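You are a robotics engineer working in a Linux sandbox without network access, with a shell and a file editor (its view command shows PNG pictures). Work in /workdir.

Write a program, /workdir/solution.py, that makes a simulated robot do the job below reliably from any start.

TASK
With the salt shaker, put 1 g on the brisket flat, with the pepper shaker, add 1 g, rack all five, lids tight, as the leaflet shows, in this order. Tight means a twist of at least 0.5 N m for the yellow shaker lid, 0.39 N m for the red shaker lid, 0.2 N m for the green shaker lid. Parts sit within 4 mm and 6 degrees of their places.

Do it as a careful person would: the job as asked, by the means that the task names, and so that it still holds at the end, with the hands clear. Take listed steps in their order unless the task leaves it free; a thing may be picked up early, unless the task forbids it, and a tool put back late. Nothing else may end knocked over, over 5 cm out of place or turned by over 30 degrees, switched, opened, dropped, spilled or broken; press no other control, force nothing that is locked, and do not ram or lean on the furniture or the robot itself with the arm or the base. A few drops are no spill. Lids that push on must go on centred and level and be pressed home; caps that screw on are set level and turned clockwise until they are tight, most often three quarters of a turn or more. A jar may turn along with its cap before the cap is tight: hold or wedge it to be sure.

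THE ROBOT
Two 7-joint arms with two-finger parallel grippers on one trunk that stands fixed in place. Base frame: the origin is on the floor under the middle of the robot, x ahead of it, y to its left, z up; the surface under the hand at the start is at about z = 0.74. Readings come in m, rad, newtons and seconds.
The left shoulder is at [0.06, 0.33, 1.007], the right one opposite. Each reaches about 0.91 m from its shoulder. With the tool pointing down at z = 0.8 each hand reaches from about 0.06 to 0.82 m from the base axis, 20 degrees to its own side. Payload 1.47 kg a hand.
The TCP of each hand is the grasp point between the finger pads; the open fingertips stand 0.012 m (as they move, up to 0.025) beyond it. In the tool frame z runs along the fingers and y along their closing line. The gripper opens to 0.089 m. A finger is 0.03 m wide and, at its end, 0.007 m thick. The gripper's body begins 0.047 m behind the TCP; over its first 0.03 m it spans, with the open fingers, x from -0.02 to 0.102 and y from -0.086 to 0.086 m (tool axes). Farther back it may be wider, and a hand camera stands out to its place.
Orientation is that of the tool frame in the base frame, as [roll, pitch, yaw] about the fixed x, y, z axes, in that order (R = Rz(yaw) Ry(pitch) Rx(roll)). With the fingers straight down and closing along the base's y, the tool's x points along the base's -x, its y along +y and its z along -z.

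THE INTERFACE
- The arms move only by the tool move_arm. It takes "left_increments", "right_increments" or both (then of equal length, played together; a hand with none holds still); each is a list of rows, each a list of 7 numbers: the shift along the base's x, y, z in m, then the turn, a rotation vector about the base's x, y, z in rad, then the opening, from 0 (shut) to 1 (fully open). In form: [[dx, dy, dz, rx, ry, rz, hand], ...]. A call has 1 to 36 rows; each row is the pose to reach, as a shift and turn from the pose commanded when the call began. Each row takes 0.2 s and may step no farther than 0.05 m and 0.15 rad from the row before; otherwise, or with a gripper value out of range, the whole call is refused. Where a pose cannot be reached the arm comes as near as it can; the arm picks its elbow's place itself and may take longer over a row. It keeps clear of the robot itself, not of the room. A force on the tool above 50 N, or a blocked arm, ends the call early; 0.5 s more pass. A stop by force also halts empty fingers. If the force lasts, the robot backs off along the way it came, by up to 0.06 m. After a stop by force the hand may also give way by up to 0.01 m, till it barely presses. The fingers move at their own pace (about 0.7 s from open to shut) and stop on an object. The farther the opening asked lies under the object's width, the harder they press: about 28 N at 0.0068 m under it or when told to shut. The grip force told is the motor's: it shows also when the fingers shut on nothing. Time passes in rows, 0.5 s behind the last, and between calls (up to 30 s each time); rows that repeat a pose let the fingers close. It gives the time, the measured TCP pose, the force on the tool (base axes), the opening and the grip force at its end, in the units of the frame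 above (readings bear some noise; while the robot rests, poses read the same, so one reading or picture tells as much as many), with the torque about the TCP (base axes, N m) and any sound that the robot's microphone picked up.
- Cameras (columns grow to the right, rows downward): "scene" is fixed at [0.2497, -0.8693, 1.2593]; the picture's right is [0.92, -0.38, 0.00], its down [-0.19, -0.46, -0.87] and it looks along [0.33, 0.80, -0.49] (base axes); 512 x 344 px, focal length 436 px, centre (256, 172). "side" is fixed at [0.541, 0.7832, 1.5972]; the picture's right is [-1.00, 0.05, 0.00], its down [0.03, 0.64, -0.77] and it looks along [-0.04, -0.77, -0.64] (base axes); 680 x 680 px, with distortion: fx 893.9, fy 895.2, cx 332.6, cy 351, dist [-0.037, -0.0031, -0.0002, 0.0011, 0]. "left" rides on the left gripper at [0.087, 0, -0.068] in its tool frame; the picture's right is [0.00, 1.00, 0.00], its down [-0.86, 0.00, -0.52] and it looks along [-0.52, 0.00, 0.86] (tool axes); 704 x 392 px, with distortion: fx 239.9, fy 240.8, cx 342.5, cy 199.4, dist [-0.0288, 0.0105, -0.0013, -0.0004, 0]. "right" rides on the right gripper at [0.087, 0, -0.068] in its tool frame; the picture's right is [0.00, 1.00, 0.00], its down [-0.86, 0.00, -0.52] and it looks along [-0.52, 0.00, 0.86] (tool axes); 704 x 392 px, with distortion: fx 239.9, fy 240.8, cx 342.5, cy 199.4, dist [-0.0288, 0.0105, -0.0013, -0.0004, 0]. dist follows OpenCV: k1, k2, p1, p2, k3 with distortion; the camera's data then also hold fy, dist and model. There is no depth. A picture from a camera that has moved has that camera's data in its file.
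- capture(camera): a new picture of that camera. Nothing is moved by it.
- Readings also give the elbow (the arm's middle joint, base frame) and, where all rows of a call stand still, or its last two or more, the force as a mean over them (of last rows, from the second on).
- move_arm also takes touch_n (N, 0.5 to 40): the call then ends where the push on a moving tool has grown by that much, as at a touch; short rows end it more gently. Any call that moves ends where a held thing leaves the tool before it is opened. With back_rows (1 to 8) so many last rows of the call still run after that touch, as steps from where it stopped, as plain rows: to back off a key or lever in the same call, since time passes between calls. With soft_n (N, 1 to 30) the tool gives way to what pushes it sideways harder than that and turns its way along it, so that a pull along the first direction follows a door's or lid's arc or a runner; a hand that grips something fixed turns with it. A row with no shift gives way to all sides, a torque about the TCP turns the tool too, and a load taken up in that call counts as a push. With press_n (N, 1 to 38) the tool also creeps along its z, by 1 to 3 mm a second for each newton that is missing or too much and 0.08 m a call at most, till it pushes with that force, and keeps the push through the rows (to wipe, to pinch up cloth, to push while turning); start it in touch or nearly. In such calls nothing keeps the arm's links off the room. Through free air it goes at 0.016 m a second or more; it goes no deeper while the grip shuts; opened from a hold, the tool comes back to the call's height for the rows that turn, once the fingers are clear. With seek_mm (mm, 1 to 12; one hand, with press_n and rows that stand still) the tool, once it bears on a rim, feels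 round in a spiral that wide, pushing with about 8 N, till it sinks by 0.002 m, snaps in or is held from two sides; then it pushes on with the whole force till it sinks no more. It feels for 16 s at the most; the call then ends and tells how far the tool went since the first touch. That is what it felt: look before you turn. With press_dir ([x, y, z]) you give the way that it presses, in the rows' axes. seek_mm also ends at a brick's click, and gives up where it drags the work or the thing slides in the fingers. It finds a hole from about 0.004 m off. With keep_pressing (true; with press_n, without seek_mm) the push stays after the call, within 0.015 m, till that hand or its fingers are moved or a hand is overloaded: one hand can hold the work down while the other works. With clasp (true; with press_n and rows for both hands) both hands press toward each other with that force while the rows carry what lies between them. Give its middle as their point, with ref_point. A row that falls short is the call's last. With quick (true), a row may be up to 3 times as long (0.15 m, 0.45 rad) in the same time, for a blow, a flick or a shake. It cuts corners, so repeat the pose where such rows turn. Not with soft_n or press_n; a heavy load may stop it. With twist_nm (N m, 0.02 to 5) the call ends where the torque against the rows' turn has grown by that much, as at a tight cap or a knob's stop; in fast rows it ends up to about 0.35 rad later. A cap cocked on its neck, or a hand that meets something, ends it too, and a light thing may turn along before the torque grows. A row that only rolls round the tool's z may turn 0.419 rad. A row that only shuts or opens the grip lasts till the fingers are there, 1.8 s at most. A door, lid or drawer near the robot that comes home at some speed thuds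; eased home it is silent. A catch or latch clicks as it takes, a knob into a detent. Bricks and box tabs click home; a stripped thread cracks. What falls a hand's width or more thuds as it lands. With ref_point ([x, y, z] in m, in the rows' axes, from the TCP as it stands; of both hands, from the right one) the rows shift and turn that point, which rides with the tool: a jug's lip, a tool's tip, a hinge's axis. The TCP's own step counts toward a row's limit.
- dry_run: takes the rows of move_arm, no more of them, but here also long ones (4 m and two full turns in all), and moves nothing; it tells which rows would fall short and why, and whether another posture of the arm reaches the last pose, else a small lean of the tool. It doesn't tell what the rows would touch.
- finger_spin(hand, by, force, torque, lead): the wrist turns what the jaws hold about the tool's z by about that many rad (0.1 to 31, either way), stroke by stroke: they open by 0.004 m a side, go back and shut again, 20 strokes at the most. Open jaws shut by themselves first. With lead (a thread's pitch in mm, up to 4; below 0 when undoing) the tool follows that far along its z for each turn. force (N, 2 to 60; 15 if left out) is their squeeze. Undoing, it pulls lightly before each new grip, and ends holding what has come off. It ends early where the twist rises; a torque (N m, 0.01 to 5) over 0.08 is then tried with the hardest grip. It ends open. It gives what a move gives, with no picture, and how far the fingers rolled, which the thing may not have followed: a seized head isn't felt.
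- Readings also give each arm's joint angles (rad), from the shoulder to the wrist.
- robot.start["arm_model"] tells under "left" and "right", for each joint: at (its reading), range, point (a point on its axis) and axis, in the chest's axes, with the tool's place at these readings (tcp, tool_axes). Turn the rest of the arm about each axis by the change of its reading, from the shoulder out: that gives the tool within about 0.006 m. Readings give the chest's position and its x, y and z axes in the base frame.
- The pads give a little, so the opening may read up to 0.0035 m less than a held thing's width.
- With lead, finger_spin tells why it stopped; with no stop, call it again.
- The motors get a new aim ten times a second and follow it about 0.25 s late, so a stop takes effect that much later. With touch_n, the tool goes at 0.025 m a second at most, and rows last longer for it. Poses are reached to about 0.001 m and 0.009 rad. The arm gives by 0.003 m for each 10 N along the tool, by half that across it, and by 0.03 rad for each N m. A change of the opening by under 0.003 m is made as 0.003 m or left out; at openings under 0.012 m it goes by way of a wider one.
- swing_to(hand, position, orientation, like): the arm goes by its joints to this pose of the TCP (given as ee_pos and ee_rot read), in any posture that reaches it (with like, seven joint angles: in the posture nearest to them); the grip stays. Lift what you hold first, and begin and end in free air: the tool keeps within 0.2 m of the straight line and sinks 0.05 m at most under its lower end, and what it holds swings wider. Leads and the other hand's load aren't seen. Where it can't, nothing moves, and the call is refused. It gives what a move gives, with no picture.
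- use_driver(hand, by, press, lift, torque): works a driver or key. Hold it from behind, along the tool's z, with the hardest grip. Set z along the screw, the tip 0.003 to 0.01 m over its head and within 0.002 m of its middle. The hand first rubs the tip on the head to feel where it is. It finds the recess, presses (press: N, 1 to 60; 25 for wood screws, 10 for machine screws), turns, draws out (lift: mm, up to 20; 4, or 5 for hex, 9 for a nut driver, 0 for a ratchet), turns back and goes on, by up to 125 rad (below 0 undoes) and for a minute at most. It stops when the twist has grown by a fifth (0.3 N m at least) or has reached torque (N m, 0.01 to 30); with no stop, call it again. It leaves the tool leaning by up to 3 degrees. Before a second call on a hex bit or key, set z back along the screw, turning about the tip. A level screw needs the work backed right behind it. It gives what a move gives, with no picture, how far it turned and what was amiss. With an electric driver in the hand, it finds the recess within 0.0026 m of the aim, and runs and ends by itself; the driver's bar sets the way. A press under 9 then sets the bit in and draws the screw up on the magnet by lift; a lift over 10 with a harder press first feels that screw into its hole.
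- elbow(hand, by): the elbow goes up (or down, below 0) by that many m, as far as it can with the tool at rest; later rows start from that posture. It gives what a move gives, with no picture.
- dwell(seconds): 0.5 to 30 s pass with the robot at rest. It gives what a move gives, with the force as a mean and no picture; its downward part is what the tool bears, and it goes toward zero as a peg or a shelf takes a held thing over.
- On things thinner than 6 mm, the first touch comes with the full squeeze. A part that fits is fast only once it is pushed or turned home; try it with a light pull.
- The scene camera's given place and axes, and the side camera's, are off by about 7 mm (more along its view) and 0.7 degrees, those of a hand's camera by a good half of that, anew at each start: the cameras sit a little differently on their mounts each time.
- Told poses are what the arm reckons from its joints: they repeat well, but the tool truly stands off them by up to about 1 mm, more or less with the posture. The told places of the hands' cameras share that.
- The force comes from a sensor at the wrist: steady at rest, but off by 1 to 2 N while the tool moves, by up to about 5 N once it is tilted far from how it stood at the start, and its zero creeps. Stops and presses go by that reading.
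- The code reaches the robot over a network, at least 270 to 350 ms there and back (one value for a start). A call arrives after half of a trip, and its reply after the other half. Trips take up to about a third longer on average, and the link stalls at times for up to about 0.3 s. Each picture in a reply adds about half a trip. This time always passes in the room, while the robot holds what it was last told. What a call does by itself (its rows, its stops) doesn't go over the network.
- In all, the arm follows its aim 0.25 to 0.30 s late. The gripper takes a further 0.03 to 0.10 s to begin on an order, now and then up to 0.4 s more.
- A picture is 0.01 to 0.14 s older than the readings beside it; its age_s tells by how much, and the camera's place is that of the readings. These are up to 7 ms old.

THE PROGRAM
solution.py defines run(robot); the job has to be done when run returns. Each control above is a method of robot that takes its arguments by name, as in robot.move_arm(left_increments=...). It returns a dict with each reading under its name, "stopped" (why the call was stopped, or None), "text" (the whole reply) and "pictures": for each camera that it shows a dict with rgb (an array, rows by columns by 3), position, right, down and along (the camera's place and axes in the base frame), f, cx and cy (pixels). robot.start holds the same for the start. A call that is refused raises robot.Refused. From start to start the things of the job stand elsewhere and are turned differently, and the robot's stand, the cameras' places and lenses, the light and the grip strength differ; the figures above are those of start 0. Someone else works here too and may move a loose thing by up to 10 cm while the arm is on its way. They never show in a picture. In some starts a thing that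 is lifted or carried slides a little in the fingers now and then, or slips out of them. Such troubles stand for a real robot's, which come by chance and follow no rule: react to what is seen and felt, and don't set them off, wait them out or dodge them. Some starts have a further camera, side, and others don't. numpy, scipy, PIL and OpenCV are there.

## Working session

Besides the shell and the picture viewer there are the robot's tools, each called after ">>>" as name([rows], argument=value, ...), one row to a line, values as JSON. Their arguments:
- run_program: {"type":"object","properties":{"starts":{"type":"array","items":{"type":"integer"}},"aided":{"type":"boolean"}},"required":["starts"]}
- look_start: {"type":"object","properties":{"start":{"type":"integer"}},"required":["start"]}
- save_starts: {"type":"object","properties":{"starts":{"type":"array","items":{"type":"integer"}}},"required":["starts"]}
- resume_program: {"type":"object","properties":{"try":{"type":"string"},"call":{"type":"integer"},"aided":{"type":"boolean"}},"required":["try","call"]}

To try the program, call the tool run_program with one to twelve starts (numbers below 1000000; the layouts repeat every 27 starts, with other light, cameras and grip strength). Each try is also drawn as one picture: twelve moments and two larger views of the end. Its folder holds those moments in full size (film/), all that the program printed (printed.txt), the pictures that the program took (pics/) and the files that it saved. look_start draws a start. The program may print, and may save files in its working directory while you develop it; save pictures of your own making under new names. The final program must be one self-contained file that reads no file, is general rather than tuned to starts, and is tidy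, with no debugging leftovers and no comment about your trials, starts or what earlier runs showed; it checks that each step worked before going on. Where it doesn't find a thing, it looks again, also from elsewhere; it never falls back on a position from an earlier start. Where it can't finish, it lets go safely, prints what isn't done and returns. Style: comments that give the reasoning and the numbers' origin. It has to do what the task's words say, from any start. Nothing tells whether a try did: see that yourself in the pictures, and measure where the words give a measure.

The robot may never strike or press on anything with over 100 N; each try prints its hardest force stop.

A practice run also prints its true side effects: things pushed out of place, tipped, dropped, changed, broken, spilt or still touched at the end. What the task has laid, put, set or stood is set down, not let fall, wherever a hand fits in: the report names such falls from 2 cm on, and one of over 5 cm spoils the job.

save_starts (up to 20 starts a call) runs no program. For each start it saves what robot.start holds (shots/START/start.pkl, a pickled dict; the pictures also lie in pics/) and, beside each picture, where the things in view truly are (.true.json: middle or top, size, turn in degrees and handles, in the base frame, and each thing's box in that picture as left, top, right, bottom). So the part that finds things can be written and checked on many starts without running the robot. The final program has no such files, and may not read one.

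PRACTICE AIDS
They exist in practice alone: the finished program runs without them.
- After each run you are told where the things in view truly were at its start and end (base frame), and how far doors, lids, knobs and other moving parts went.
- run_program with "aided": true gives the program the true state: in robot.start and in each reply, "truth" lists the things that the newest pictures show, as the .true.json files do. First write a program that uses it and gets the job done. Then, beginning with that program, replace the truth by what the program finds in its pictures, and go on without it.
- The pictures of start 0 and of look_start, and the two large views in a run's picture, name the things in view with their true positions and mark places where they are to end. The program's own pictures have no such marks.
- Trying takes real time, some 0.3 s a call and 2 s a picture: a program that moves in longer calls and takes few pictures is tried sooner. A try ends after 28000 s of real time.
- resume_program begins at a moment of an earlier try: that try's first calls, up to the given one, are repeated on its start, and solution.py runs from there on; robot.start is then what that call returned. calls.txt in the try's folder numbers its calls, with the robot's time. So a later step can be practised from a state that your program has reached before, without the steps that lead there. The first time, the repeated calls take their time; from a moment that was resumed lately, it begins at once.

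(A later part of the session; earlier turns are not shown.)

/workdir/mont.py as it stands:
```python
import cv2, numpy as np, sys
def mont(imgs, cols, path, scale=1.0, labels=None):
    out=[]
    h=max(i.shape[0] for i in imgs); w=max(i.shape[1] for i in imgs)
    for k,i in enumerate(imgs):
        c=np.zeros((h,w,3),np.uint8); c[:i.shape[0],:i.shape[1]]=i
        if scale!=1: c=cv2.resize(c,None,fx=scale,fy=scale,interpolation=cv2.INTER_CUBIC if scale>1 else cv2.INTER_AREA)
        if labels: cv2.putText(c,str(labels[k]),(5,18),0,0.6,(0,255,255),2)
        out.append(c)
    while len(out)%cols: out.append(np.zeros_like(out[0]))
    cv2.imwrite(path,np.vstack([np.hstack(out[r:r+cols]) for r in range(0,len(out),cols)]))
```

>>> run_program(starts=[0], aided=true)

```text
start 0: the program ran to its end; ended at 14 s after 11 calls; force stops 0; side effects: none; picture: runs/004_start0/film.png
truly, at the start (base frame, m): salt shaker middle [0.45, -0.261, 0.787], turned 135.0 degrees; brisket flat middle [0.555, -0.491, 0.761]; pepper shaker middle [0.537, -0.258, 0.787], turned 74.0 degrees; spice caddy middle [0.682, -0.221, 0.757], turned -99.0 degrees; garlic shaker middle [0.472, -0.127, 0.79], turned -164.0 degrees; paprika shaker middle [0.669, -0.034, 0.79], turned 176.0 degrees; thyme shaker middle [0.631, 0.137, 0.79], turned 157.0 degrees; white shaker lid middle [0.462, -0.021, 0.748], turned -75.0 degrees; black shaker lid middle [0.554, 0.075, 0.748], turned -86.0 degrees; yellow shaker lid middle [0.772, 0.112, 0.748], turned -88.0 degrees; red shaker lid middle [0.698, 0.059, 0.748], turned -106.0 degrees; green shaker lid middle [0.743, -0.019, 0.748], turned -89.0 degrees; zucchini slice middle [0.598, 0.63, 0.76], turned 7.0 degrees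; skewer pan middle [0.613, 0.48, 0.752], turned -90.0 degrees; white prep board middle [0.635, 0.705, 0.744], turned -90.0 degrees; onion slice middle [0.745, 0.63, 0.761], turned 41.0 degrees
truly, at the end (base frame, m): salt shaker middle [0.45, -0.261, 0.787], turned 135.0 degrees; brisket flat middle [0.555, -0.491, 0.761]; pepper shaker middle [0.537, -0.258, 0.787], turned 74.0 degrees; spice caddy middle [0.682, -0.221, 0.757], turned -99.0 degrees; garlic shaker middle [0.472, -0.127, 0.79], turned -164.0 degrees; paprika shaker middle [0.669, -0.034, 0.79], turned 176.0 degrees; thyme shaker middle [0.631, 0.137, 0.79], turned 157.0 degrees; white shaker lid middle [0.462, -0.021, 0.748], turned -75.0 degrees; black shaker lid middle [0.554, 0.075, 0.748], turned -86.0 degrees; yellow shaker lid middle [0.772, 0.112, 0.748], turned -88.0 degrees; red shaker lid middle [0.698, 0.059, 0.748], turned -106.0 degrees; green shaker lid middle [0.743, -0.019, 0.748], turned -89.0 degrees; leaflet middle [0.896, -0.25, 0.873], turned -90.0 degrees; zucchini slice middle [0.598, 0.63, 0.76], turned 7.0 degrees; skewer pan middle [0.613, 0.48, 0.752], turned -90.0 degrees; white prep board middle [0.635, 0.705, 0.744], turned -90.0 degrees
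, [0.0, 1.0, 0.0], [0.0, 0.0, 1.0]] []
time: 7.0
left_ee_pos: [0.5147, 0.5744, 0.9856]
left_ee_rot: [3.142, 0.0, 3.142]
left_ft_force: [0.1, 0.0, 0.0]
left_moment: [0.0, 0.02, -0.01]
left_gripper_width: 0.0888
left_grip_force: 0.0
left_joint angles: [0.091, 0.175, -0.63, 1.813, 0.11, 1.19, 2.567]
left_elbow: [0.1549, 0.352, 1.2882]
right_ee_pos: [0.7801, -0.3015, 0.9807]
right_ee_rot: [-3.141, 0.3, 3.14]
right_ft_force: [0.1, -0.9, 1.0]
right_moment: [0.1, 0.04, 0.03]
right_gripper_width: 0.0888
right_grip_force: 0.1
right_joint angles: [-0.009, 0.677, 0.084, 1.143, -0.079, 1.025, -3.06]
right_elbow: [0.2839, -0.328, 1.203]
right joints allow a turn about the tool's z of: [6.283, 0.0]
chest position: [-0.0, -0.0003, 1.007]
chest axes: [[1.0, -0.0001, 0.0], [0.0001, 1.0, 0.0001], [0.0, -0.0001, 1.0]] []
time: 9.9
left_ee_pos: [0.5143, 0.5751, 0.9855]
left_ee_rot: [3.142, 0.0, 3.142]
left_ft_force: [0.0, 0.1, 0.1]
left_moment: [-0.01, 0.0, 0.0]
left_gripper_width: 0.0888
left_grip_force: 0.1
left_joint angles: [0.091, 0.175, -0.63, 1.813, 0.11, 1.189, 2.567]
left_elbow: [0.155, 0.353, 1.288]
right_ee_pos: [0.7006, -0.2213, 0.9001]
right_ee_rot: [3.14, -0.202, 3.142]
right_ft_force: [0.2, -0.1, 0.1]
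right_moment: [0.01, 0.02, 0.0]
right_gripper_width: 0.0888
right_grip_force: 0.0
right_joint angles: [0.113, 1.0, 0.113, 0.693, -0.058, 1.649, -2.957]
right_elbow: [0.3321, -0.2931, 1.121]
right joints allow a turn about the tool's z of: [6.283, -0.175]
chest position: [-0.0, -0.0002, 1.007]
chest axes: [[1.0, 0.0, 0.0], [0.0, 1.0, 0.0], [0.0, 0.0, 1.0]] []
taken
right hand would fall short: row 1 (row 1: the arm is stretched; short by 0.361 m and 0.0 rad; no clear posture reaches the last pose from here)
time: 14.0
left_ee_pos: [0.5143, 0.5751, 0.9855]
left_ee_rot: [3.142, 0.0, 3.142]
left_ft_force: [0.1, -0.2, 0.0]
left_mean force: [0.01, -0.05, 0.07]
left_moment: [0.04, 0.01, 0.0]
left_gripper_width: 0.0888
left_grip_force: 0.1
left_joint angles: [0.091, 0.175, -0.63, 1.813, 0.11, 1.189, 2.567]
left_elbow: [0.155, 0.353, 1.288]
right_ee_pos: [0.7006, -0.2213, 0.9003]
right_ee_rot: [3.14, -0.202, 3.142]
right_ft_force: [0.1, -0.1, 0.2]
right_mean force: [0.21, -0.19, 0.15]
right_moment: [0.01, 0.02, 0.0]
right_gripper_width: 0.0888
right_grip_force: 0.1
right_joint angles: [0.113, 1.0, 0.113, 0.695, -0.058, 1.649, -2.957]
right_elbow: [0.3321, -0.2931, 1.121]
chest position: [-0.0, -0.0002, 1.007]
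chest axes: [[1.0, 0.0, 0.0], [0.0, 1.0, 0.0], [0.0, 0.0, 1.0]]
```

```bash
cd /workdir; ls runs/004_start0 runs/004_start0/*/; cat runs/004_start0/calls.txt | cut -c1-200; head -30 runs/004_start0/printed.txt
```

```text
runs/004_start0:
calls.txt
film
film.png
pics
printed.txt
solution.py

runs/004_start0/film/:
00_0s.png
01_0s.png
02_7s.png
03_7s.png
04_7s.png
05_7s.png
06_14s.png
07_14s.png
08_14s.png
09_14s.png
10_14s.png
11_14s.png

runs/004_start0/pics/:
000_left.json
000_left.png
000_right.json
000_right.png
000_scene.json
000_scene.png
000_side.json
000_side.png
002_right.json
002_right.png
004_right.json
004_right.png
007_right.json
007_right.png
009_right.json
009_right.png
010_side.json
010_side.png
1 2.7 s move_arm
2 3.0 s capture
3 4.6 s move_arm
4 4.9 s capture
5 7.0 s move_arm
6 7.3 s capture
7 9.9 s move_arm
8 10.2 s capture
9 10.7 s capture
10 11.2 s dry_run
11 14.0 s dwell
['Refused', 'start']
time: 2.7
left_ee_pos: [0.5144, 0.5748, 0.9856]
left_ee_rot: [3.142, 0.0, 3.142]
left_ft_force: [0.2, 0.0, 0.2]
left_moment: [0.0, 0.03, 0.0]
left_gripper_width: 0.0888
left_grip_force: 0.1
left_joint angles: [0.091, 0.175, -0.63, 1.813, 0.11, 1.189, 2.567]
left_elbow: [0.1549, 0.352, 1.2882]
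right_ee_pos: [0.7609, -0.2007, 0.9806]
right_ee_rot: [-3.14, 0.295, 3.14]
right_ft_force: [1.0, 0.5, 1.1]
right_moment: [-0.06, 0.15, -0.01]
right_gripper_width: 0.0888
right_grip_force: 0.0
right_joint angles: [0.426, 0.674, -0.354, 1.183, 0.192, 1.03, -3.039]
right_elbow: [0.2689, -0.255, 1.2049]
right joints allow a turn about the tool's z of: [6.283, 0.0]
chest position: [-0.0001, -0.0002, 1.007]
chest axes: [[1.0, 0.0, 0.0001], [0.0, 1.0, 0.0], [-0.0001, 0.0, 1.0]] []
time: 4.6
left_ee_pos: [0.5144, 0.5749, 0.9857]
left_ee_rot: [3.142, 0.0, 3.142]
left_ft_force: [0.2, 0.0, 0.1]
left_moment: [0.0, 0.03, -0.01]
left_gripper_width: 0.0888
left_grip_force: 0.0
left_joint angles: [0.091, 0.175, -0.63, 1.813, 0.11, 1.189, 2.567]
left_elbow: [0.1549, 0.352, 1.2882]
```

View /workdir/runs/004_start0/film.png

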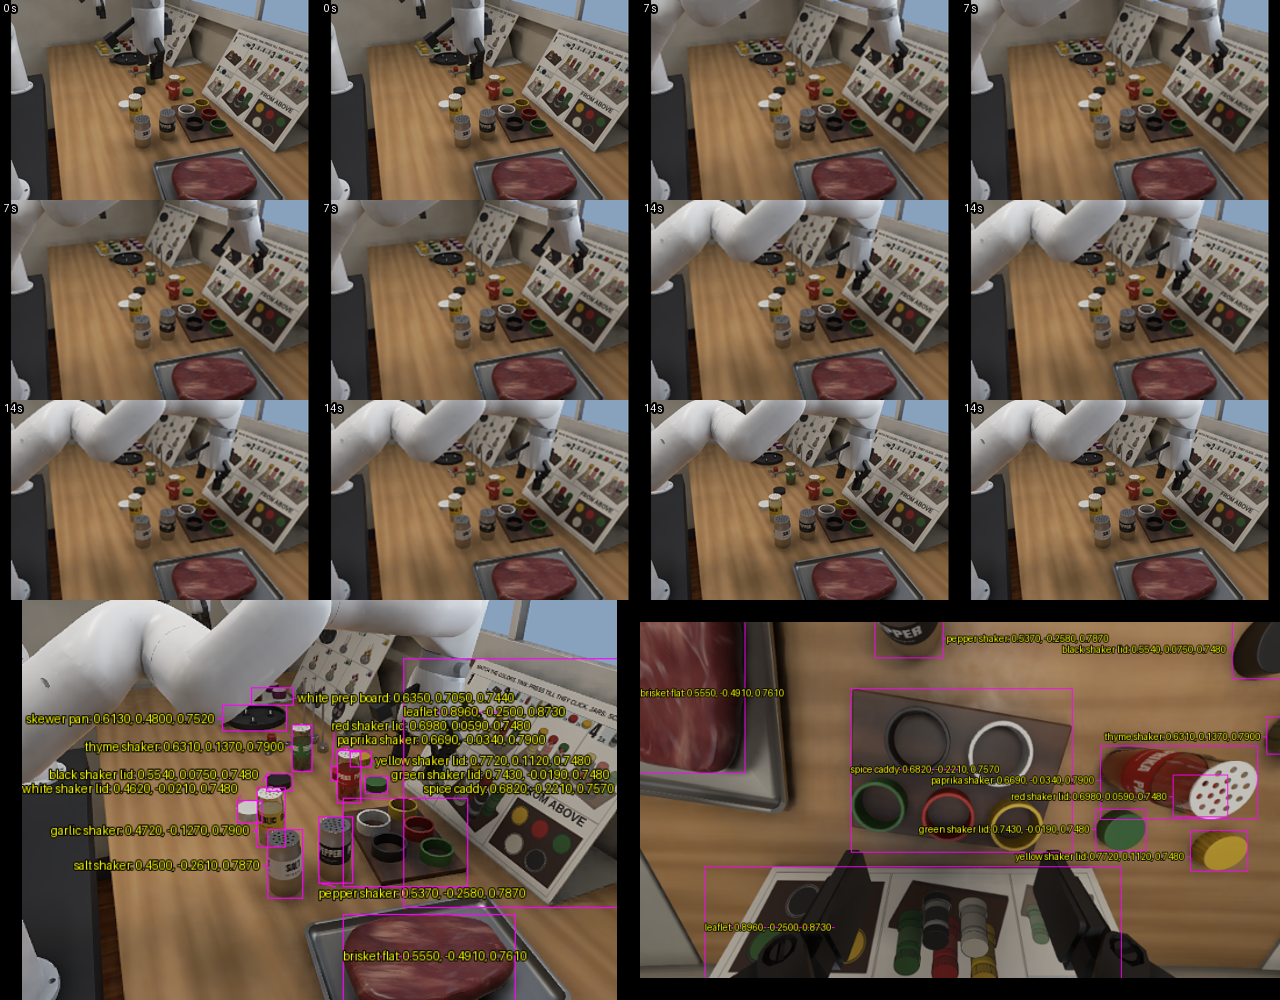

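```bash
cd /workdir; python3 -c "
from mont import *
ims=[cv2.rotate(cv2.imread(f'runs/004_start0/pics/{n}_right.png'),cv2.ROTATE_180) for n in ['002','007']]
mont(ims,1,'v/a.png',scale=2.2)
"
```

```text
(no output)
```

View /workdir/v/a.png

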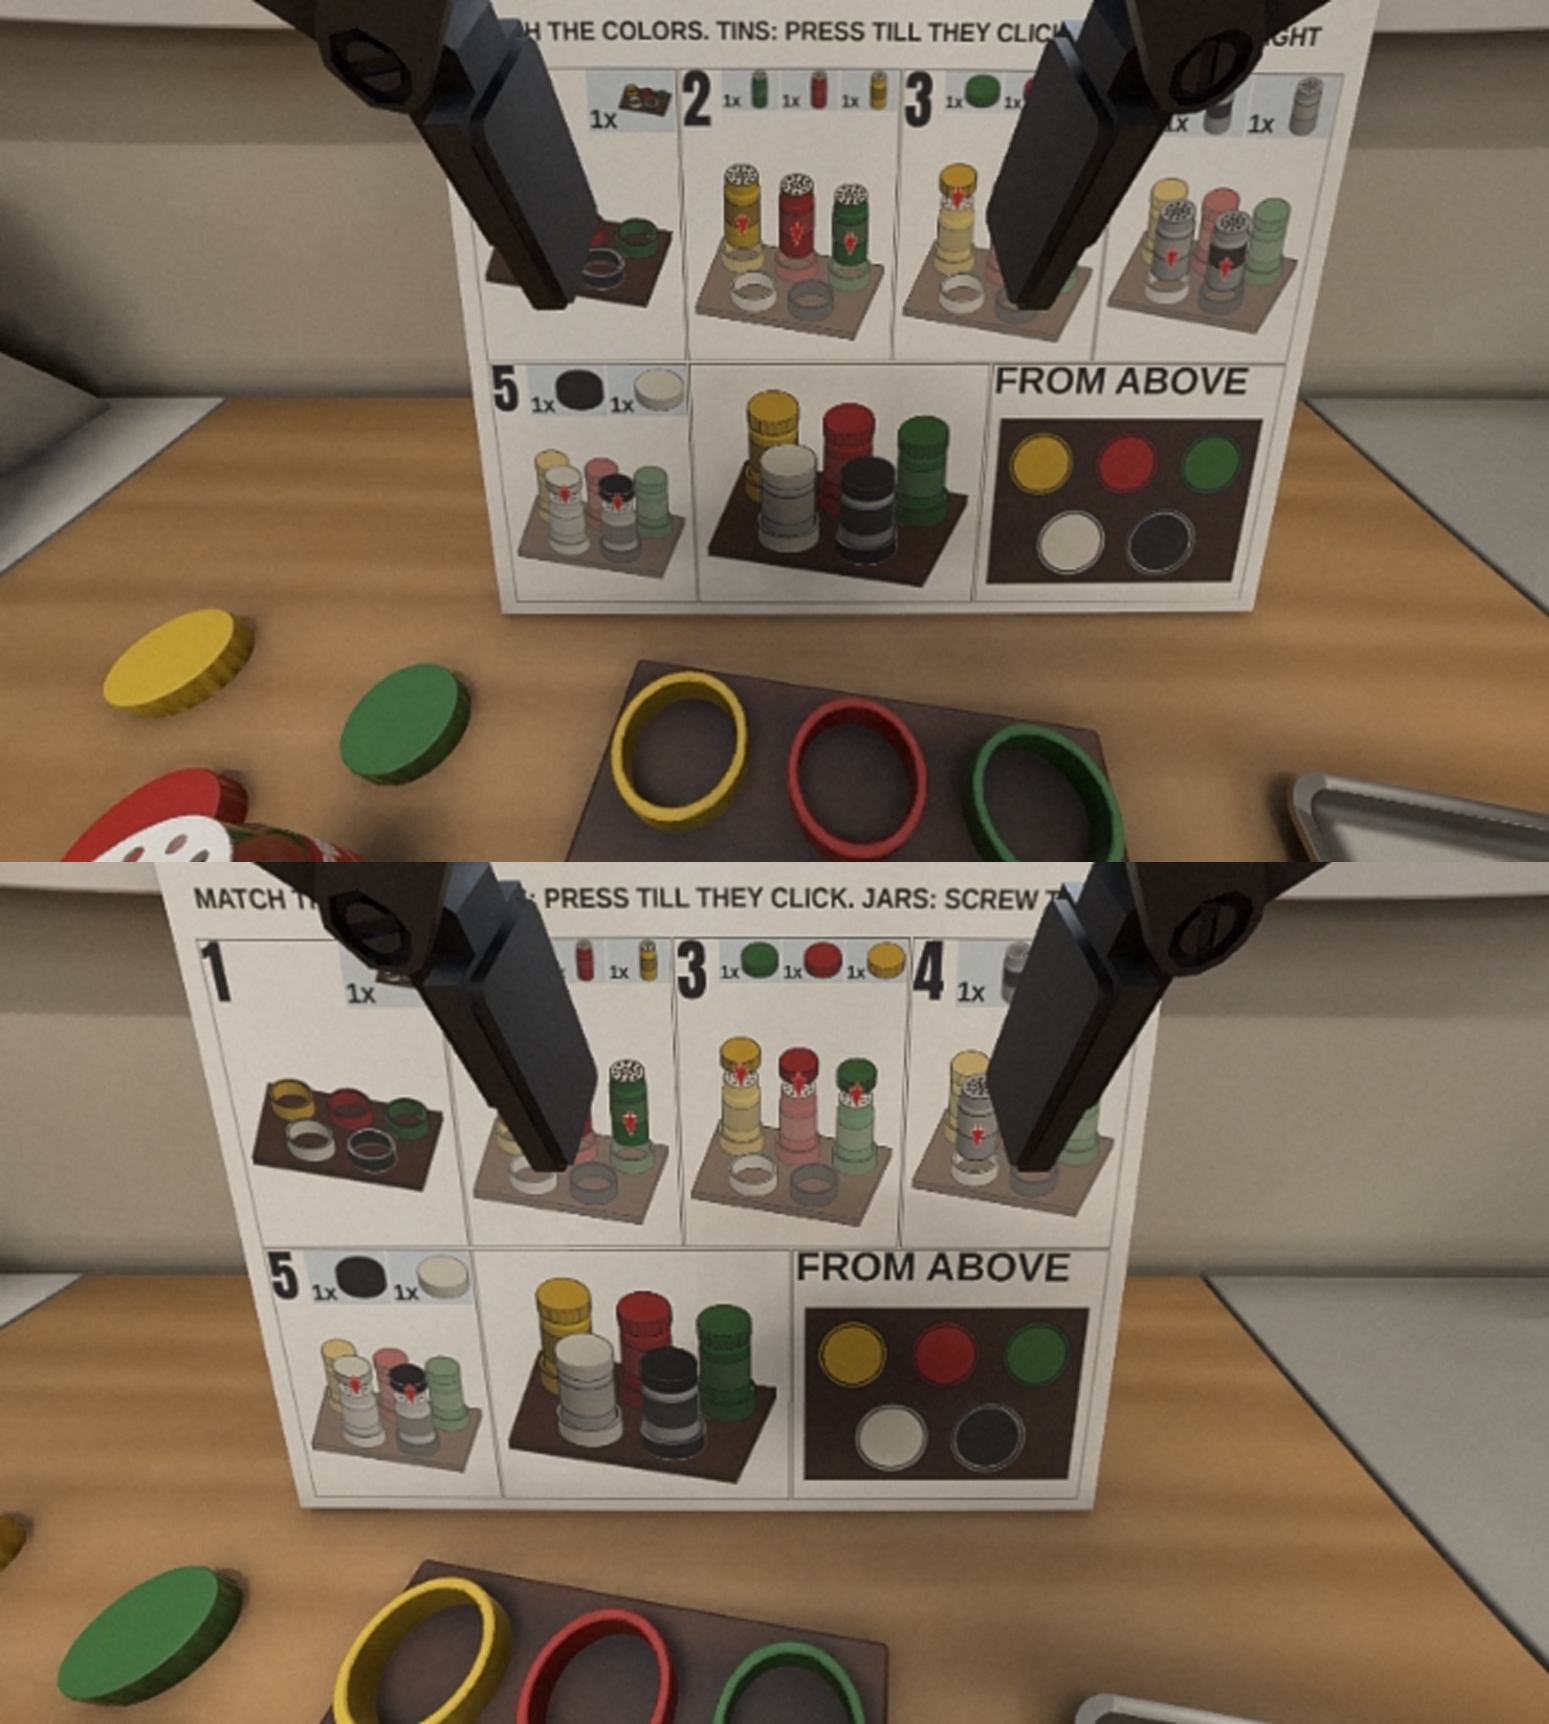

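```bash
mkdir -p /workdir/dev; cd /workdir/dev; cat > base.py <<'E'
import numpy as np, pickle
from scipy.spatial.transform import Rotation as Ro
def rot(v): return Ro.from_rotvec(v).as_matrix()
def rotvec(R): return Ro.from_matrix(R).as_rotvec()
def rod(a,t):
    K=np.array([[0,-a[2],a[1]],[a[2],0,-a[0]],[-a[1],a[0],0]])
    return np.eye(3)+np.sin(t)*K+(1-np.cos(t))*K@K
class Kin:
    def __init__(s,start,h):
        m=start['arm_model'][h]; c=np.array(start['chest position'])
        s.q0=np.array(m['at']); s.lim=np.array(m['range']); s.P=np.array(m['point'])+c
        s.A=np.array(m['axis']); s.A/=np.linalg.norm(s.A,axis=1)[:,None]
        s.tcp=np.array(m['tcp'])+c; s.R0=Ro.from_matrix(np.array(m['tool_axes']).T).as_matrix()
    def fk(s,q):
        R=np.eye(3); t=np.zeros(3); P=[];A=[]
        for i in range(7):
            P.append(R@s.P[i]+t); A.append(R@s.A[i])
            Ri=rod(s.A[i],q[i]-s.q0[i]); t=t+R@(s.P[i]-Ri@s.P[i]); R=R@Ri
        return R@s.tcp+t,R@s.R0,np.array(P),np.array(A)
    def ik(s,p,R,q,it=60,margin=0.03):
        q=np.array(q,float)
        for _ in range(it):
            pc,Rc,P,A=s.fk(q); e=np.r_[p-pc,0.3*rotvec(R@Rc.T)]
            n=np.linalg.norm(e)
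            if n<2e-4: return q,n
            J=np.vstack([np.cross(A,pc-P).T,0.3*A.T])
            e=e*min(1,0.08/n)
            dq=J.T@np.linalg.solve(J@J.T+1e-4*np.eye(6),e)
            q=np.clip(q+dq,s.lim[:,0]+margin,s.lim[:,1]-margin)
        return q,n
def down(yaw):
    "tool down, camera side (tool x) at azimuth yaw"
    x=np.array([np.cos(yaw),np.sin(yaw),0]); z=np.array([0,0,-1.]); return np.c_[x,np.cross(z,x),z]
def side(az,tilt,camup=True):
    z=np.array([np.cos(az)*np.cos(tilt),np.sin(az)*np.cos(tilt),-np.sin(tilt)])
    x=np.array([np.cos(az)*np.sin(tilt),np.sin(az)*np.sin(tilt),np.cos(tilt)])*(1 if camup else -1)
    return np.c_[x,np.cross(z,x),z]
class Bot:
    def __init__(s,robot):
        s.r=robot; s.last=robot.start; s.cmd={}; s.g={}
        s.kin={h:Kin(robot.start,h) for h in ('left','right')} if 'arm_model' in robot.start else None
        for h in ('left','right'):
            s.sync(h); w=s.last[h+'_gripper_width']; s.g[h]=0 if s.last[h+'_grip_force']>3 else min(1,w/0.0888)
    def pose(s,h): return np.array(s.last[h+'_ee_pos']),Ro.from_euler('xyz',s.last[h+'_ee_rot']).as_matrix()
    def q(s,h): return np.array(s.last[h+'_joint angles'])
    def sync(s,h): s.cmd[h]=s.pose(h)
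    def show(s,h,tag=''):
        r=s.last
        extra=[l for l in r['text'].split('\n') if not l.startswith(('left_','right_','chest','time','truth')) and 'joints allow' not in l]
        print(tag,h[0],'t',r['time'],'p',r[h+'_ee_pos'],'F',r.get(h+'_mean force',r[h+'_ft_force']),'M',r[h+'_moment'],'w',r[h+'_gripper_width'],r[h+'_grip_force'],'q',np.round(s.q(h),2).tolist(),r['stopped'] or '',[e[:300] for e in extra] or '')
    def rows(s,h,rows,tag='',**kw):
        p0,R0=s.cmd[h]
        inc=[[float(v) for v in (*(p-p0),*rotvec(R@R0.T),g)] for p,R,g in rows]
        s.last=s.r.move_arm(**{h+'_increments':inc},**kw)
        s.g[h]=rows[-1][2]
        if s.last['stopped'] or any(k in kw for k in('press_n','soft_n')): s.sync(h)
        else: s.cmd[h]=(np.array(rows[-1][0],float),rows[-1][1])
        s.show(h,tag); return s.last
    def go(s,h,p=None,R=None,g=None,step=0.04,rstep=0.14,hold=0,tag='',**kw):
        p0,R0=s.cmd[h]; p=p0 if p is None else np.array(p,float); R=R0 if R is None else R; g=s.g[h] if g is None else g
        d=p-p0; rv=rotvec(R@R0.T); n=int(max(np.linalg.norm(d)/step,np.linalg.norm(rv)/rstep))+1
        rows=[(p0+d*(i+1)/n,rot(rv*(i+1)/n)@R0,g) for i in range(n)]; rows+=rows[-1:]*hold
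        for k in range(0,len(rows),36):
            r=s.rows(h,rows[k:k+36],tag,**kw)
            if r['stopped']: break
        return r
    def by(s,h,d,**kw): return s.go(h,s.cmd[h][0]+np.array(d),**kw)
    def roll(s,h,a,rstep=0.3,dz=0,tag='',**kw):
        n=int(abs(a)/rstep)+1; p,R=s.cmd[h]
        k=int(abs(a)/3.0)+1
        for j in range(k):
            m=int(np.ceil(n/k)); p,R=s.cmd[h]
            r=s.rows(h,[(p+R[:,2]*dz/k*(i+1)/m,R@rot([0,0,a/k*(i+1)/m]),s.g[h]) for i in range(m)],tag,**kw)
            if r['stopped']: break
        return r
    def grip(s,h,w): return s.go(h,g=min(1,w/0.0888),tag='grip')
    def swing(s,h,p,R,like=None):
        kw={} if like is None else {'like':[float(v) for v in like]}
        s.last=s.r.swing_to(hand=h,position=[float(v) for v in p],orientation=[float(v) for v in Ro.from_matrix(R).as_euler('xyz')],**kw)
        s.cmd[h]=(np.array(p,float),R); s.show(h,'swing')
    def dwell(s,h,t): s.last=s.r.dwell(seconds=t); s.show(h,'dwell')
    def cap(s,c): 
        r=s.r.capture(camera=c); return r
def things(r):
    t=r['truth']
    return {x['name']:x for x in (t['things'] if isinstance(t,dict) else t)}
E
cat > k1.py <<'E'
from base import *
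st=pickle.load(open('../shots/0/start.pkl','rb'))
np.set_printoptions(precision=3,suppress=True,linewidth=150)
for h in ('left','right'):
    k=Kin(st,h); p,R,P,A=k.fk(np.zeros(7)); print(h,p,R,P,A,sep='\n')
k=Kin(st,'right')
print(k.fk([0.113, 1.0, 0.113, 0.695, -0.058, 1.649, -2.957])[:2])
for az in (30,60,90):
  for t in (15,30,45):
    q,e=k.ik(np.array([.45,-.261,.8]),side(np.radians(az),np.radians(t)),[-.3,0.2,-.2,1,0,0.8,0],200); print(az,t,q,round(e,4), k.fk(q)[2][4])
E
python3 k1.py
```

```text
left
[-0.041  0.33   1.889]
[[-1. -0.  0.]
 [ 0. -1.  0.]
 [ 0.  0.  1.]]
[[ 0.06   0.33   1.007]
 [ 0.06   0.33   1.007]
 [ 0.06   0.33   1.3  ]
 [ 0.113  0.33   1.3  ]
 [ 0.035  0.33   1.643]
 [ 0.035  0.33   1.643]
 [-0.041  0.33   1.74 ]]
[[ 0.  0. -1.]
 [ 0.  1.  0.]
 [-0. -0. -1.]
 [ 0.  1. -0.]
 [-0. -0. -1.]
 [ 0.  1. -0.]
 [-0. -0. -1.]]
right
[-0.041 -0.33   1.889]
[[-1. -0.  0.]
 [ 0. -1. -0.]
 [ 0. -0.  1.]]
[[ 0.06  -0.33   1.007]
 [ 0.06  -0.33   1.007]
 [ 0.06  -0.33   1.3  ]
 [ 0.113 -0.33   1.3  ]
 [ 0.035 -0.33   1.642]
 [ 0.035 -0.33   1.642]
 [-0.041 -0.33   1.739]]
[[ 0.  0.  1.]
 [ 0.  1.  0.]
 [-0.  0.  1.]
 [ 0.  1. -0.]
 [-0.  0.  1.]
 [ 0.  1. -0.]
 [ 0. -0.  1.]]
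(array([ 0.7  , -0.222,  0.9  ]), array([[-0.98 , -0.   , -0.201],
       [-0.   ,  1.   ,  0.   ],
       [ 0.201,  0.   , -0.98 ]]))
30 15 [ 1.921 -1.257 -2.507  2.844 -0.81  -1.116 -1.083] 0.0 [ 0.202 -0.327  0.829]
30 30 [ 1.935 -0.962 -2.272  2.951 -0.367 -0.981 -1.009] 0.0 [ 0.215 -0.322  0.888]
30 45 [ 1.959 -0.545 -2.074  2.959 -0.141 -0.676 -0.713] 0.0001 [ 0.239 -0.326  0.934]
60 15 [ 1.299 -1.364 -1.99   2.724  0.243  0.175 -2.166] 0.0 [ 0.282 -0.426  0.905]
60 30 [ 1.424 -1.066 -1.806  2.764  0.5    0.057 -2.114] 0.0 [ 0.297 -0.397  0.957]
60 45 [ 1.557 -0.685 -1.655  2.735  0.808  0.083 -2.069] 0.0 [ 0.318 -0.357  1.   ]
90 15 [ 1.843 -0.872 -2.223  2.28   0.603  0.995 -2.463] 0.0 [ 0.402 -0.484  0.921]
90 30 [ 1.868 -0.651 -2.15   2.378  0.621  0.848 -2.387] 0.0 [ 0.398 -0.447  0.971]
90 45 [ 0.714  0.38  -0.926  2.38   1.198  1.22  -2.642] 0.0 [ 0.414 -0.388  1.022]
```

```bash
cd /workdir/dev; cat > e1.py <<'E'
def run(robot):
    b=Bot(robot); h='right'; T=things(robot.start)
    c=np.array(T['salt shaker']['centre']); br=np.array(T['brisket flat']['centre'])
    R=side(np.radians(50),np.radians(25)); p=np.array([c[0],c[1],0.79])
    pre=p-0.08*R[:,2]+[0,0,0.1]
    q,e=b.kin[h].ik(pre,R,[0.5,0.2,0,2.3,1.2,0.5,0],200); print(q,e)
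    b.swing(h,pre,R,q)
    b.go(h,p-0.08*R[:,2]); b.cap('right')
    b.go(h,p,step=0.02); b.grip(h,0); b.cap('right'); b.cap('scene')
    b.by(h,[0,0,0.14]); b.dwell(h,2)
    R2=side(np.radians(0),np.radians(10))
    b.go(h,[br[0],br[1],0.92],R2); b.cap('side')
    b.roll(h,np.pi if b.q(h)[6]<0 else -np.pi)
    b.dwell(h,3); r=b.cap('right'); b.cap('scene');b.cap('side')
    print(r['truth'])
    p,R=b.cmd[h]
    rows=[]
    for i in range(4): rows+=[(p+[0,0,0.05],R,0)]*2+[(p,R,0)]*2
    b.rows(h,rows,quick=True)
    r=b.cap('right'); b.cap('scene');b.cap('side')
    print(r['truth'])
E
cat base.py e1.py > ../solution.py
```

```text
(no output)
```

>>> run_program(starts=[0], aided=true)

```text
start 0: the program ran to its end; ended at 32 s after 21 calls; force stops 0; side effects: se salt is still touched; picture: runs/005_start0/film.png
truly, at the start (base frame, m): salt shaker middle [0.45, -0.261, 0.787], turned 135.0 degrees; brisket flat middle [0.555, -0.491, 0.761]; pepper shaker middle [0.537, -0.258, 0.787], turned 74.0 degrees; spice caddy middle [0.682, -0.221, 0.757], turned -99.0 degrees; garlic shaker middle [0.472, -0.127, 0.79], turned -164.0 degrees; paprika shaker middle [0.669, -0.034, 0.79], turned 176.0 degrees; thyme shaker middle [0.631, 0.137, 0.79], turned 157.0 degrees; white shaker lid middle [0.462, -0.021, 0.748], turned -75.0 degrees; black shaker lid middle [0.554, 0.075, 0.748], turned -86.0 degrees; yellow shaker lid middle [0.772, 0.112, 0.748], turned -88.0 degrees; red shaker lid middle [0.698, 0.059, 0.748], turned -106.0 degrees; green shaker lid middle [0.743, -0.019, 0.748], turned -89.0 degrees; zucchini slice middle [0.598, 0.63, 0.76], turned 7.0 degrees; skewer pan middle [0.613, 0.48, 0.752], turned -90.0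 degrees; white prep board middle [0.635, 0.705, 0.744], turned -90.0 degrees; onion slice middle [0.745, 0.63, 0.761], turned 41.0 degrees
truly, at the end (base frame, m): salt shaker middle [0.556, -0.491, 0.922], turned -86.0 degrees; brisket flat middle [0.555, -0.491, 0.761]; pepper shaker middle [0.537, -0.258, 0.787], turned 74.0 degrees; spice caddy middle [0.682, -0.221, 0.757], turned -99.0 degrees; garlic shaker middle [0.472, -0.127, 0.79], turned -164.0 degrees; paprika shaker middle [0.669, -0.034, 0.79], turned 176.0 degrees; thyme shaker middle [0.631, 0.137, 0.79], turned 157.0 degrees; white shaker lid middle [0.462, -0.021, 0.748], turned -75.0 degrees; black shaker lid middle [0.554, 0.075, 0.748], turned -86.0 degrees; yellow shaker lid middle [0.772, 0.112, 0.748], turned -88.0 degrees; red shaker lid middle [0.698, 0.059, 0.748], turned -106.0 degrees; green shaker lid middle [0.743, -0.019, 0.748], turned -89.0 degrees; small sheet pan middle [0.563, -0.491, 0.749], turned -99.0 degrees; zucchini slice middle [0.598, 0.63, 0.76], turned 7.0 degrees; skewer pan middle [0.613, 0.48, 0.752], turned -90.0 degrees; white prep board middle [0.635, 0.705, 0.744], turned -90.0 degrees
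t 30.2 p [0.5546, -0.4912, 0.9202] F [-0.3, 0.6, -1.6] M [-0.01, 0.05, -0.07] w 0.0499 27.7 q [0.06, 0.05, -0.54, 2.6, 2.55, 0.97, 0.3]  
[{'name': 'salt shaker', 'centre': [0.556, -0.49, 0.922], 'size': [0.052, 0.052, 0.095], 'yaw': -86.0, 'tilt': 145, 'foot_top_z': [0.867, 0.977]}, {'name': 'brisket flat', 'centre': [0.555, -0.491, 0.761], 'corners': [[0.458, -0.527, 0.756], [0.646, -0.551, 0.762], [0.667, -0.469, 0.752], [0.484, -0.421, 0.765]], 'top_z': 0.78}, {'name': 'pepper shaker', 'centre': [0.537, -0.258, 0.787], 'size': [0.052, 0.052, 0.095], 'yaw': 74.0, 'tilt': 0, 'foot_top_z': [0.74, 0.835]}, {'name': 'spice caddy', 'centre': [0.682, -0.221, 0.757], 'size': [0.224, 0.15, 0.034], 'yaw': -99.0, 'tilt': 0, 'foot_top_z': [0.74, 0.774]}, {'name': 'garlic shaker', 'centre': [0.472, -0.127, 0.79], 'size': [0.046, 0.046, 0.1], 'yaw': -164.0, 'tilt': 0, 'foot_top_z': [0.74, 0.84]}, {'name': 'paprika shaker', 'centre': [0.669, -0.034, 0.79], 'size': [0.046, 0.046, 0.1], 'yaw': 176.0, 'tilt': 0, 'foot_top_z': [0.74, 0.84]}, {'name': 'thyme shaker', 'centre': [0.631, 0.137, 0.79], 'size': [0.046, 0.046, 0.1], 'yaw': 157.0, 'tilt': 0, 'foot_top_z': [0.74, 0.84]}, {'name': 'white shaker lid', 'centre': [0.462, -0.021, 0.748], 'size': [0.054, 0.054, 0.017], 'yaw': -75.0, 'tilt': 0, 'foot_top_z': [0.74, 0.757]}, {'name': 'black shaker lid', 'centre': [0.554, 0.075, 0.748], 'size': [0.054, 0.054, 0.017], 'yaw': -86.0, 'tilt': 0, 'foot_top_z': [0.74, 0.757]}, {'name': 'yellow shaker lid', 'centre': [0.772, 0.112, 0.748], 'size': [0.048, 0.048, 0.017], 'yaw': -88.0, 'tilt': 0, 'foot_top_z': [0.74, 0.757]}, {'name': 'red shaker lid', 'centre': [0.698, 0.059, 0.748], 'size': [0.048, 0.048, 0.017], 'yaw': -106.0, 'tilt': 0, 'foot_top_z': [0.74, 0.757]}, {'name': 'green shaker lid',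 'centre': [0.743, -0.019, 0.748], 'size': [0.048, 0.048, 0.017], 'yaw': -89.0, 'tilt': 0, 'foot_top_z': [0.74, 0.757]}, {'name': 'small sheet pan', 'centre': [0.563, -0.491, 0.749], 'size': [0.2, 0.28, 0.018], 'yaw': -99.0, 'tilt': 0, 'foot_top_z': [0.74, 0.758]}, {'name': 'zucchini slice', 'centre': [0.598, 0.63, 0.76], 'size': [0.044, 0.042, 0.022], 'yaw': 7.0, 'tilt': 0, 'foot_top_z': [0.749, 0.771]}, {'name': 'skewer pan', 'centre': [0.613, 0.48, 0.752], 'size': [0.17, 0.193, 0.025], 'yaw': -90.0, 'tilt': 0, 'foot_top_z': [0.74, 0.765]}, {'name': 'white prep board', 'centre': [0.635, 0.705, 0.744], 'size': [0.215, 0.29, 0.009], 'yaw': -90.0, 'tilt': 0, 'foot_top_z': [0.74, 0.749]}]
```

```bash
cd /workdir; cut -c1-260 runs/005_start0/printed.txt; ls runs/005_start0/pics | grep png | tr '\n' ' '; cat > vv.py <<'E'
import sys,glob
from mont import *
# usage: vv.py run scale cols names...
run=glob.glob(f'/workdir/runs/{sys.argv[1]}*')[0]; sc=float(sys.argv[2]); cols=int(sys.argv[3])
fs=[f for n in sys.argv[4:] for f in sorted(glob.glob(f'{run}/pics/{n}*.png'))]
mont([cv2.imread(f) for f in fs],cols,'/workdir/v/a.png',scale=sc,labels=[f.split('/')[-1][:-4] for f in fs])
E
python3 vv.py 005 1 2 '0[0-9][1-9]_right' '0[1-9]0_right' '0[0-9][1-9]_scene' '0[1-9]0_scene'
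```

```text
[ 0.06881351 -0.50894911 -0.58495036  2.89468773  1.25825841  0.88021763
 -2.32480458] 3.695963322313684e-05
swing r t 2.8 p [0.4031, -0.3166, 0.9235] F [0.2, 0.2, 0.4] M [-0.07, 0.06, -0.01] w 0.0888 0.0 q [0.06, -0.51, -0.58, 2.9, 1.26, 0.88, -2.33]  
 r t 4.2 p [0.4039, -0.3171, 0.8235] F [-0.1, 0.4, 0.2] M [-0.07, 0.01, -0.06] w 0.0888 0.0 q [0.18, 0.04, -0.72, 2.82, 1.6, 1.13, -2.82]  
 r t 6.5 p [0.4502, -0.2605, 0.7904] F [0.0, 0.2, 0.2] M [-0.04, 0.01, -0.03] w 0.0888 0.1 q [0.3, 0.26, -0.55, 2.72, 1.94, 1.17, -2.88]  
grip r t 8.7 p [0.45, -0.2607, 0.7905] F [-0.51, 0.05, 2.15] M [-0.07, 0.07, -0.02] w 0.0499 27.9 q [0.3, 0.26, -0.55, 2.72, 1.94, 1.17, -2.88]  
 r t 11.3 p [0.4492, -0.2613, 0.9304] F [-0.2, 0.4, -1.5] M [-0.05, 0.03, -0.06] w 0.0499 28.0 q [0.29, -0.4, -0.48, 2.8, 1.57, 0.76, -2.38]  
dwell r t 14.1 p [0.4495, -0.2615, 0.9301] F [0.03, 0.29, -1.47] M [-0.06, 0.05, -0.04] w 0.0499 27.6 q [0.29, -0.4, -0.49, 2.8, 1.57, 0.76, -2.38]  
 r t 16.3 p [0.5551, -0.4918, 0.9194] F [0.0, 0.6, -1.6] M [-0.01, 0.06, -0.08] w 0.0499 27.2 q [0.2, 0.06, -0.69, 2.59, 2.55, 0.98, -2.84]  
 r t 18.9 p [0.555, -0.4915, 0.9198] F [-0.7, 0.3, -1.5] M [-0.04, 0.05, -0.05] w 0.0499 28.0 q [0.13, 0.06, -0.62, 2.6, 2.55, 0.98, -1.27]  
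 r t 20.9 p [0.555, -0.4908, 0.9197] F [-0.2, 0.3, -1.3] M [-0.01, 0.09, -0.04] w 0.0499 28.1 q [0.07, 0.05, -0.56, 2.59, 2.54, 0.98, 0.3]  
dwell r t 24.7 p [0.555, -0.4909, 0.92] F [-0.31, 0.44, -1.64] M [-0.02, 0.04, -0.06] w 0.0499 28.5 q [0.07, 0.05, -0.55, 2.59, 2.55, 0.97, 0.3]  
[{'name': 'salt shaker', 'centre': [0.556, -0.49, 0.922], 'size': [0.052, 0.052, 0.095], 'yaw': -86.0, 'tilt': 145, 'foot_top_z': [0.867, 0.978]}, {'name': 'brisket flat', 'centre': [0.555, -0.491, 0.761], 'corners': [[0.458, -0.527, 0.756], [0.646, -0.551, 0.
 r t 30.2 p [0.5546, -0.4912, 0.9202] F [-0.3, 0.6, -1.6] M [-0.01, 0.05, -0.07] w 0.0499 27.7 q [0.06, 0.05, -0.54, 2.6, 2.55, 0.97, 0.3]  
[{'name': 'salt shaker', 'centre': [0.556, -0.49, 0.922], 'size': [0.052, 0.052, 0.095], 'yaw': -86.0, 'tilt': 145, 'foot_top_z': [0.867, 0.977]}, {'name': 'brisket flat', 'centre': [0.555, -0.491, 0.761], 'corners': [[0.458, -0.527, 0.756], [0.646, -0.551, 0.
000_left.png 000_right.png 000_scene.png 000_side.png 003_right.png 007_right.png 008_scene.png 013_side.png 018_right.png 019_scene.png 020_side.png 022_right.png 023_scene.png 024_side.png 
```

View /workdir/v/a.png

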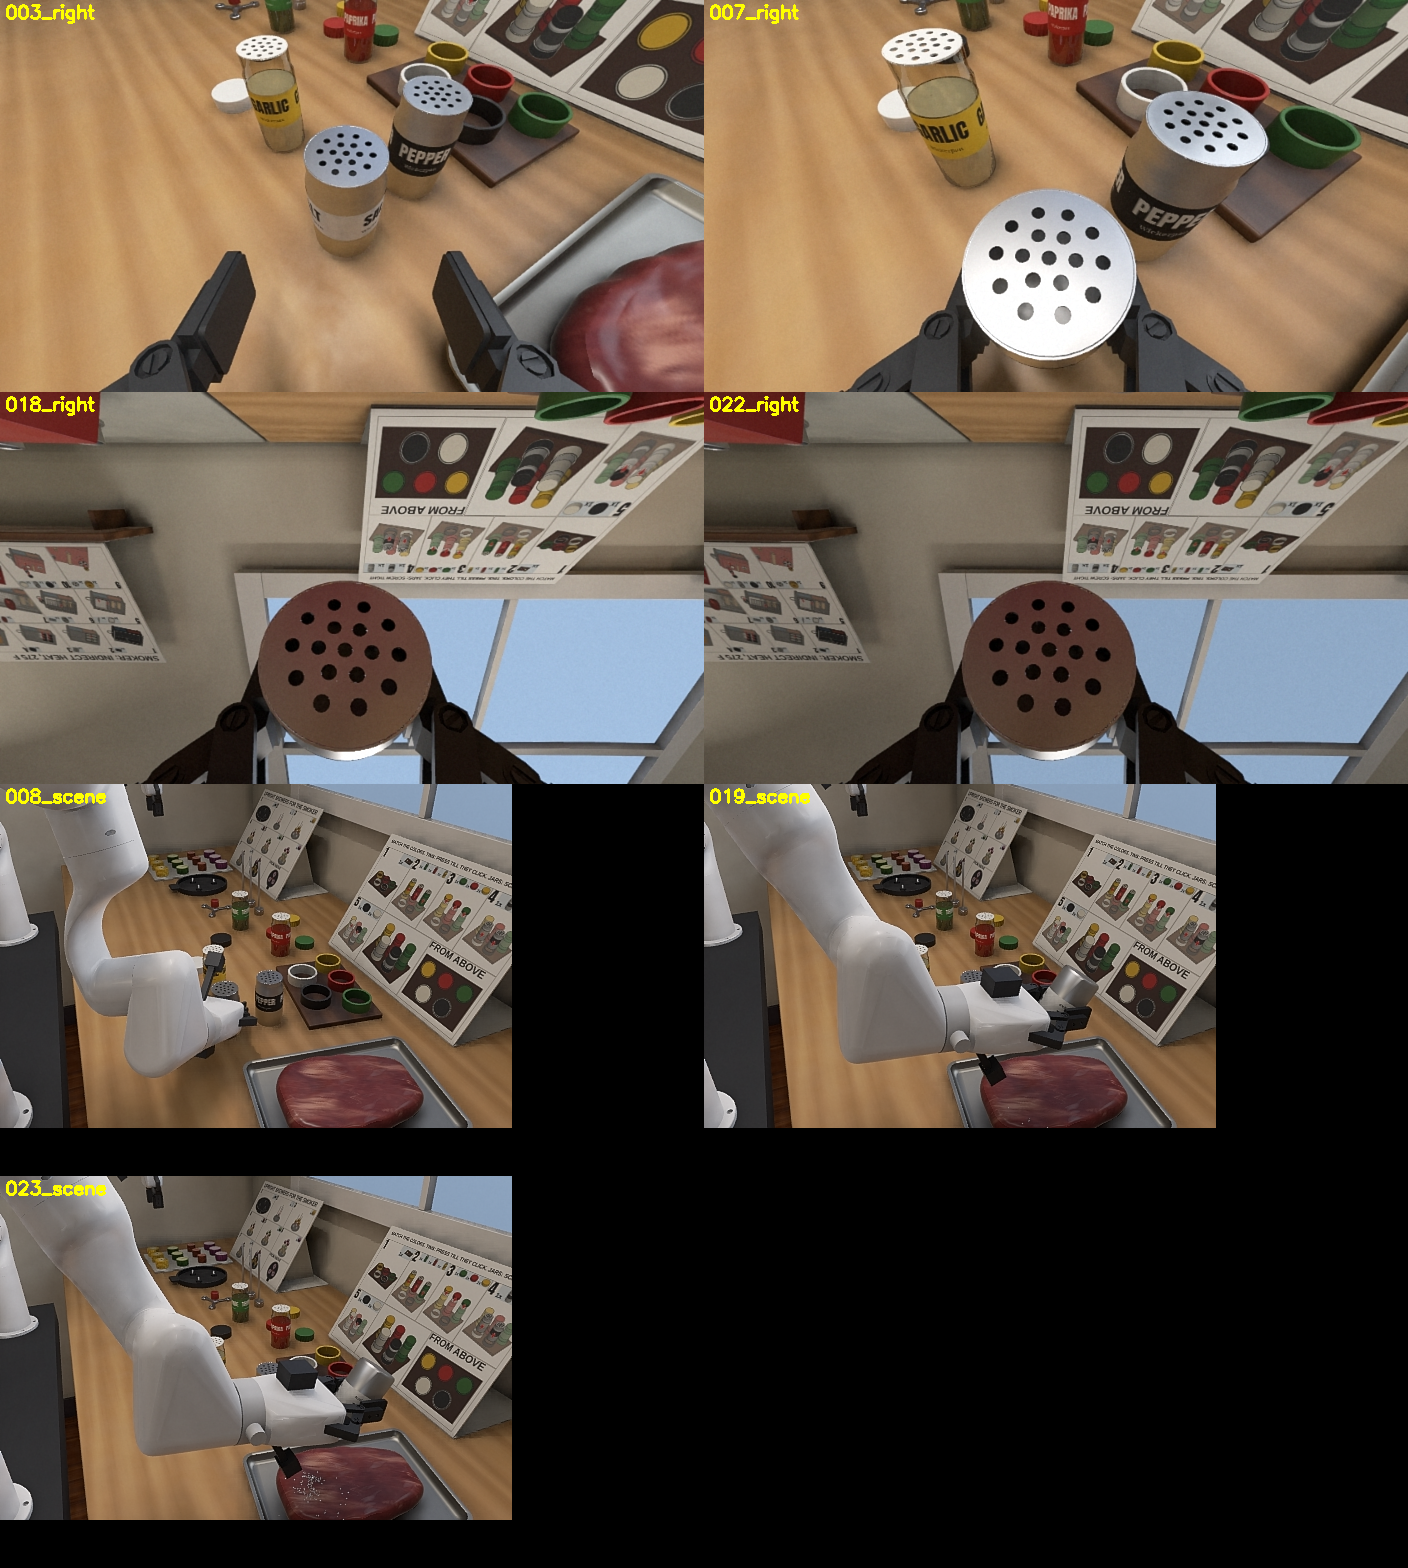

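```bash
cd /workdir; python3 -c "
from mont import *
r='runs/005_start0/pics/'
a=[cv2.imread(r+n)[60:330,170:560] for n in ['013_side.png','020_side.png','024_side.png']]+[cv2.imread(r+'023_scene.png')[130:344,100:490]]
mont(a,2,'v/a.png',scale=2.2)"
```

```text
(no output)
```

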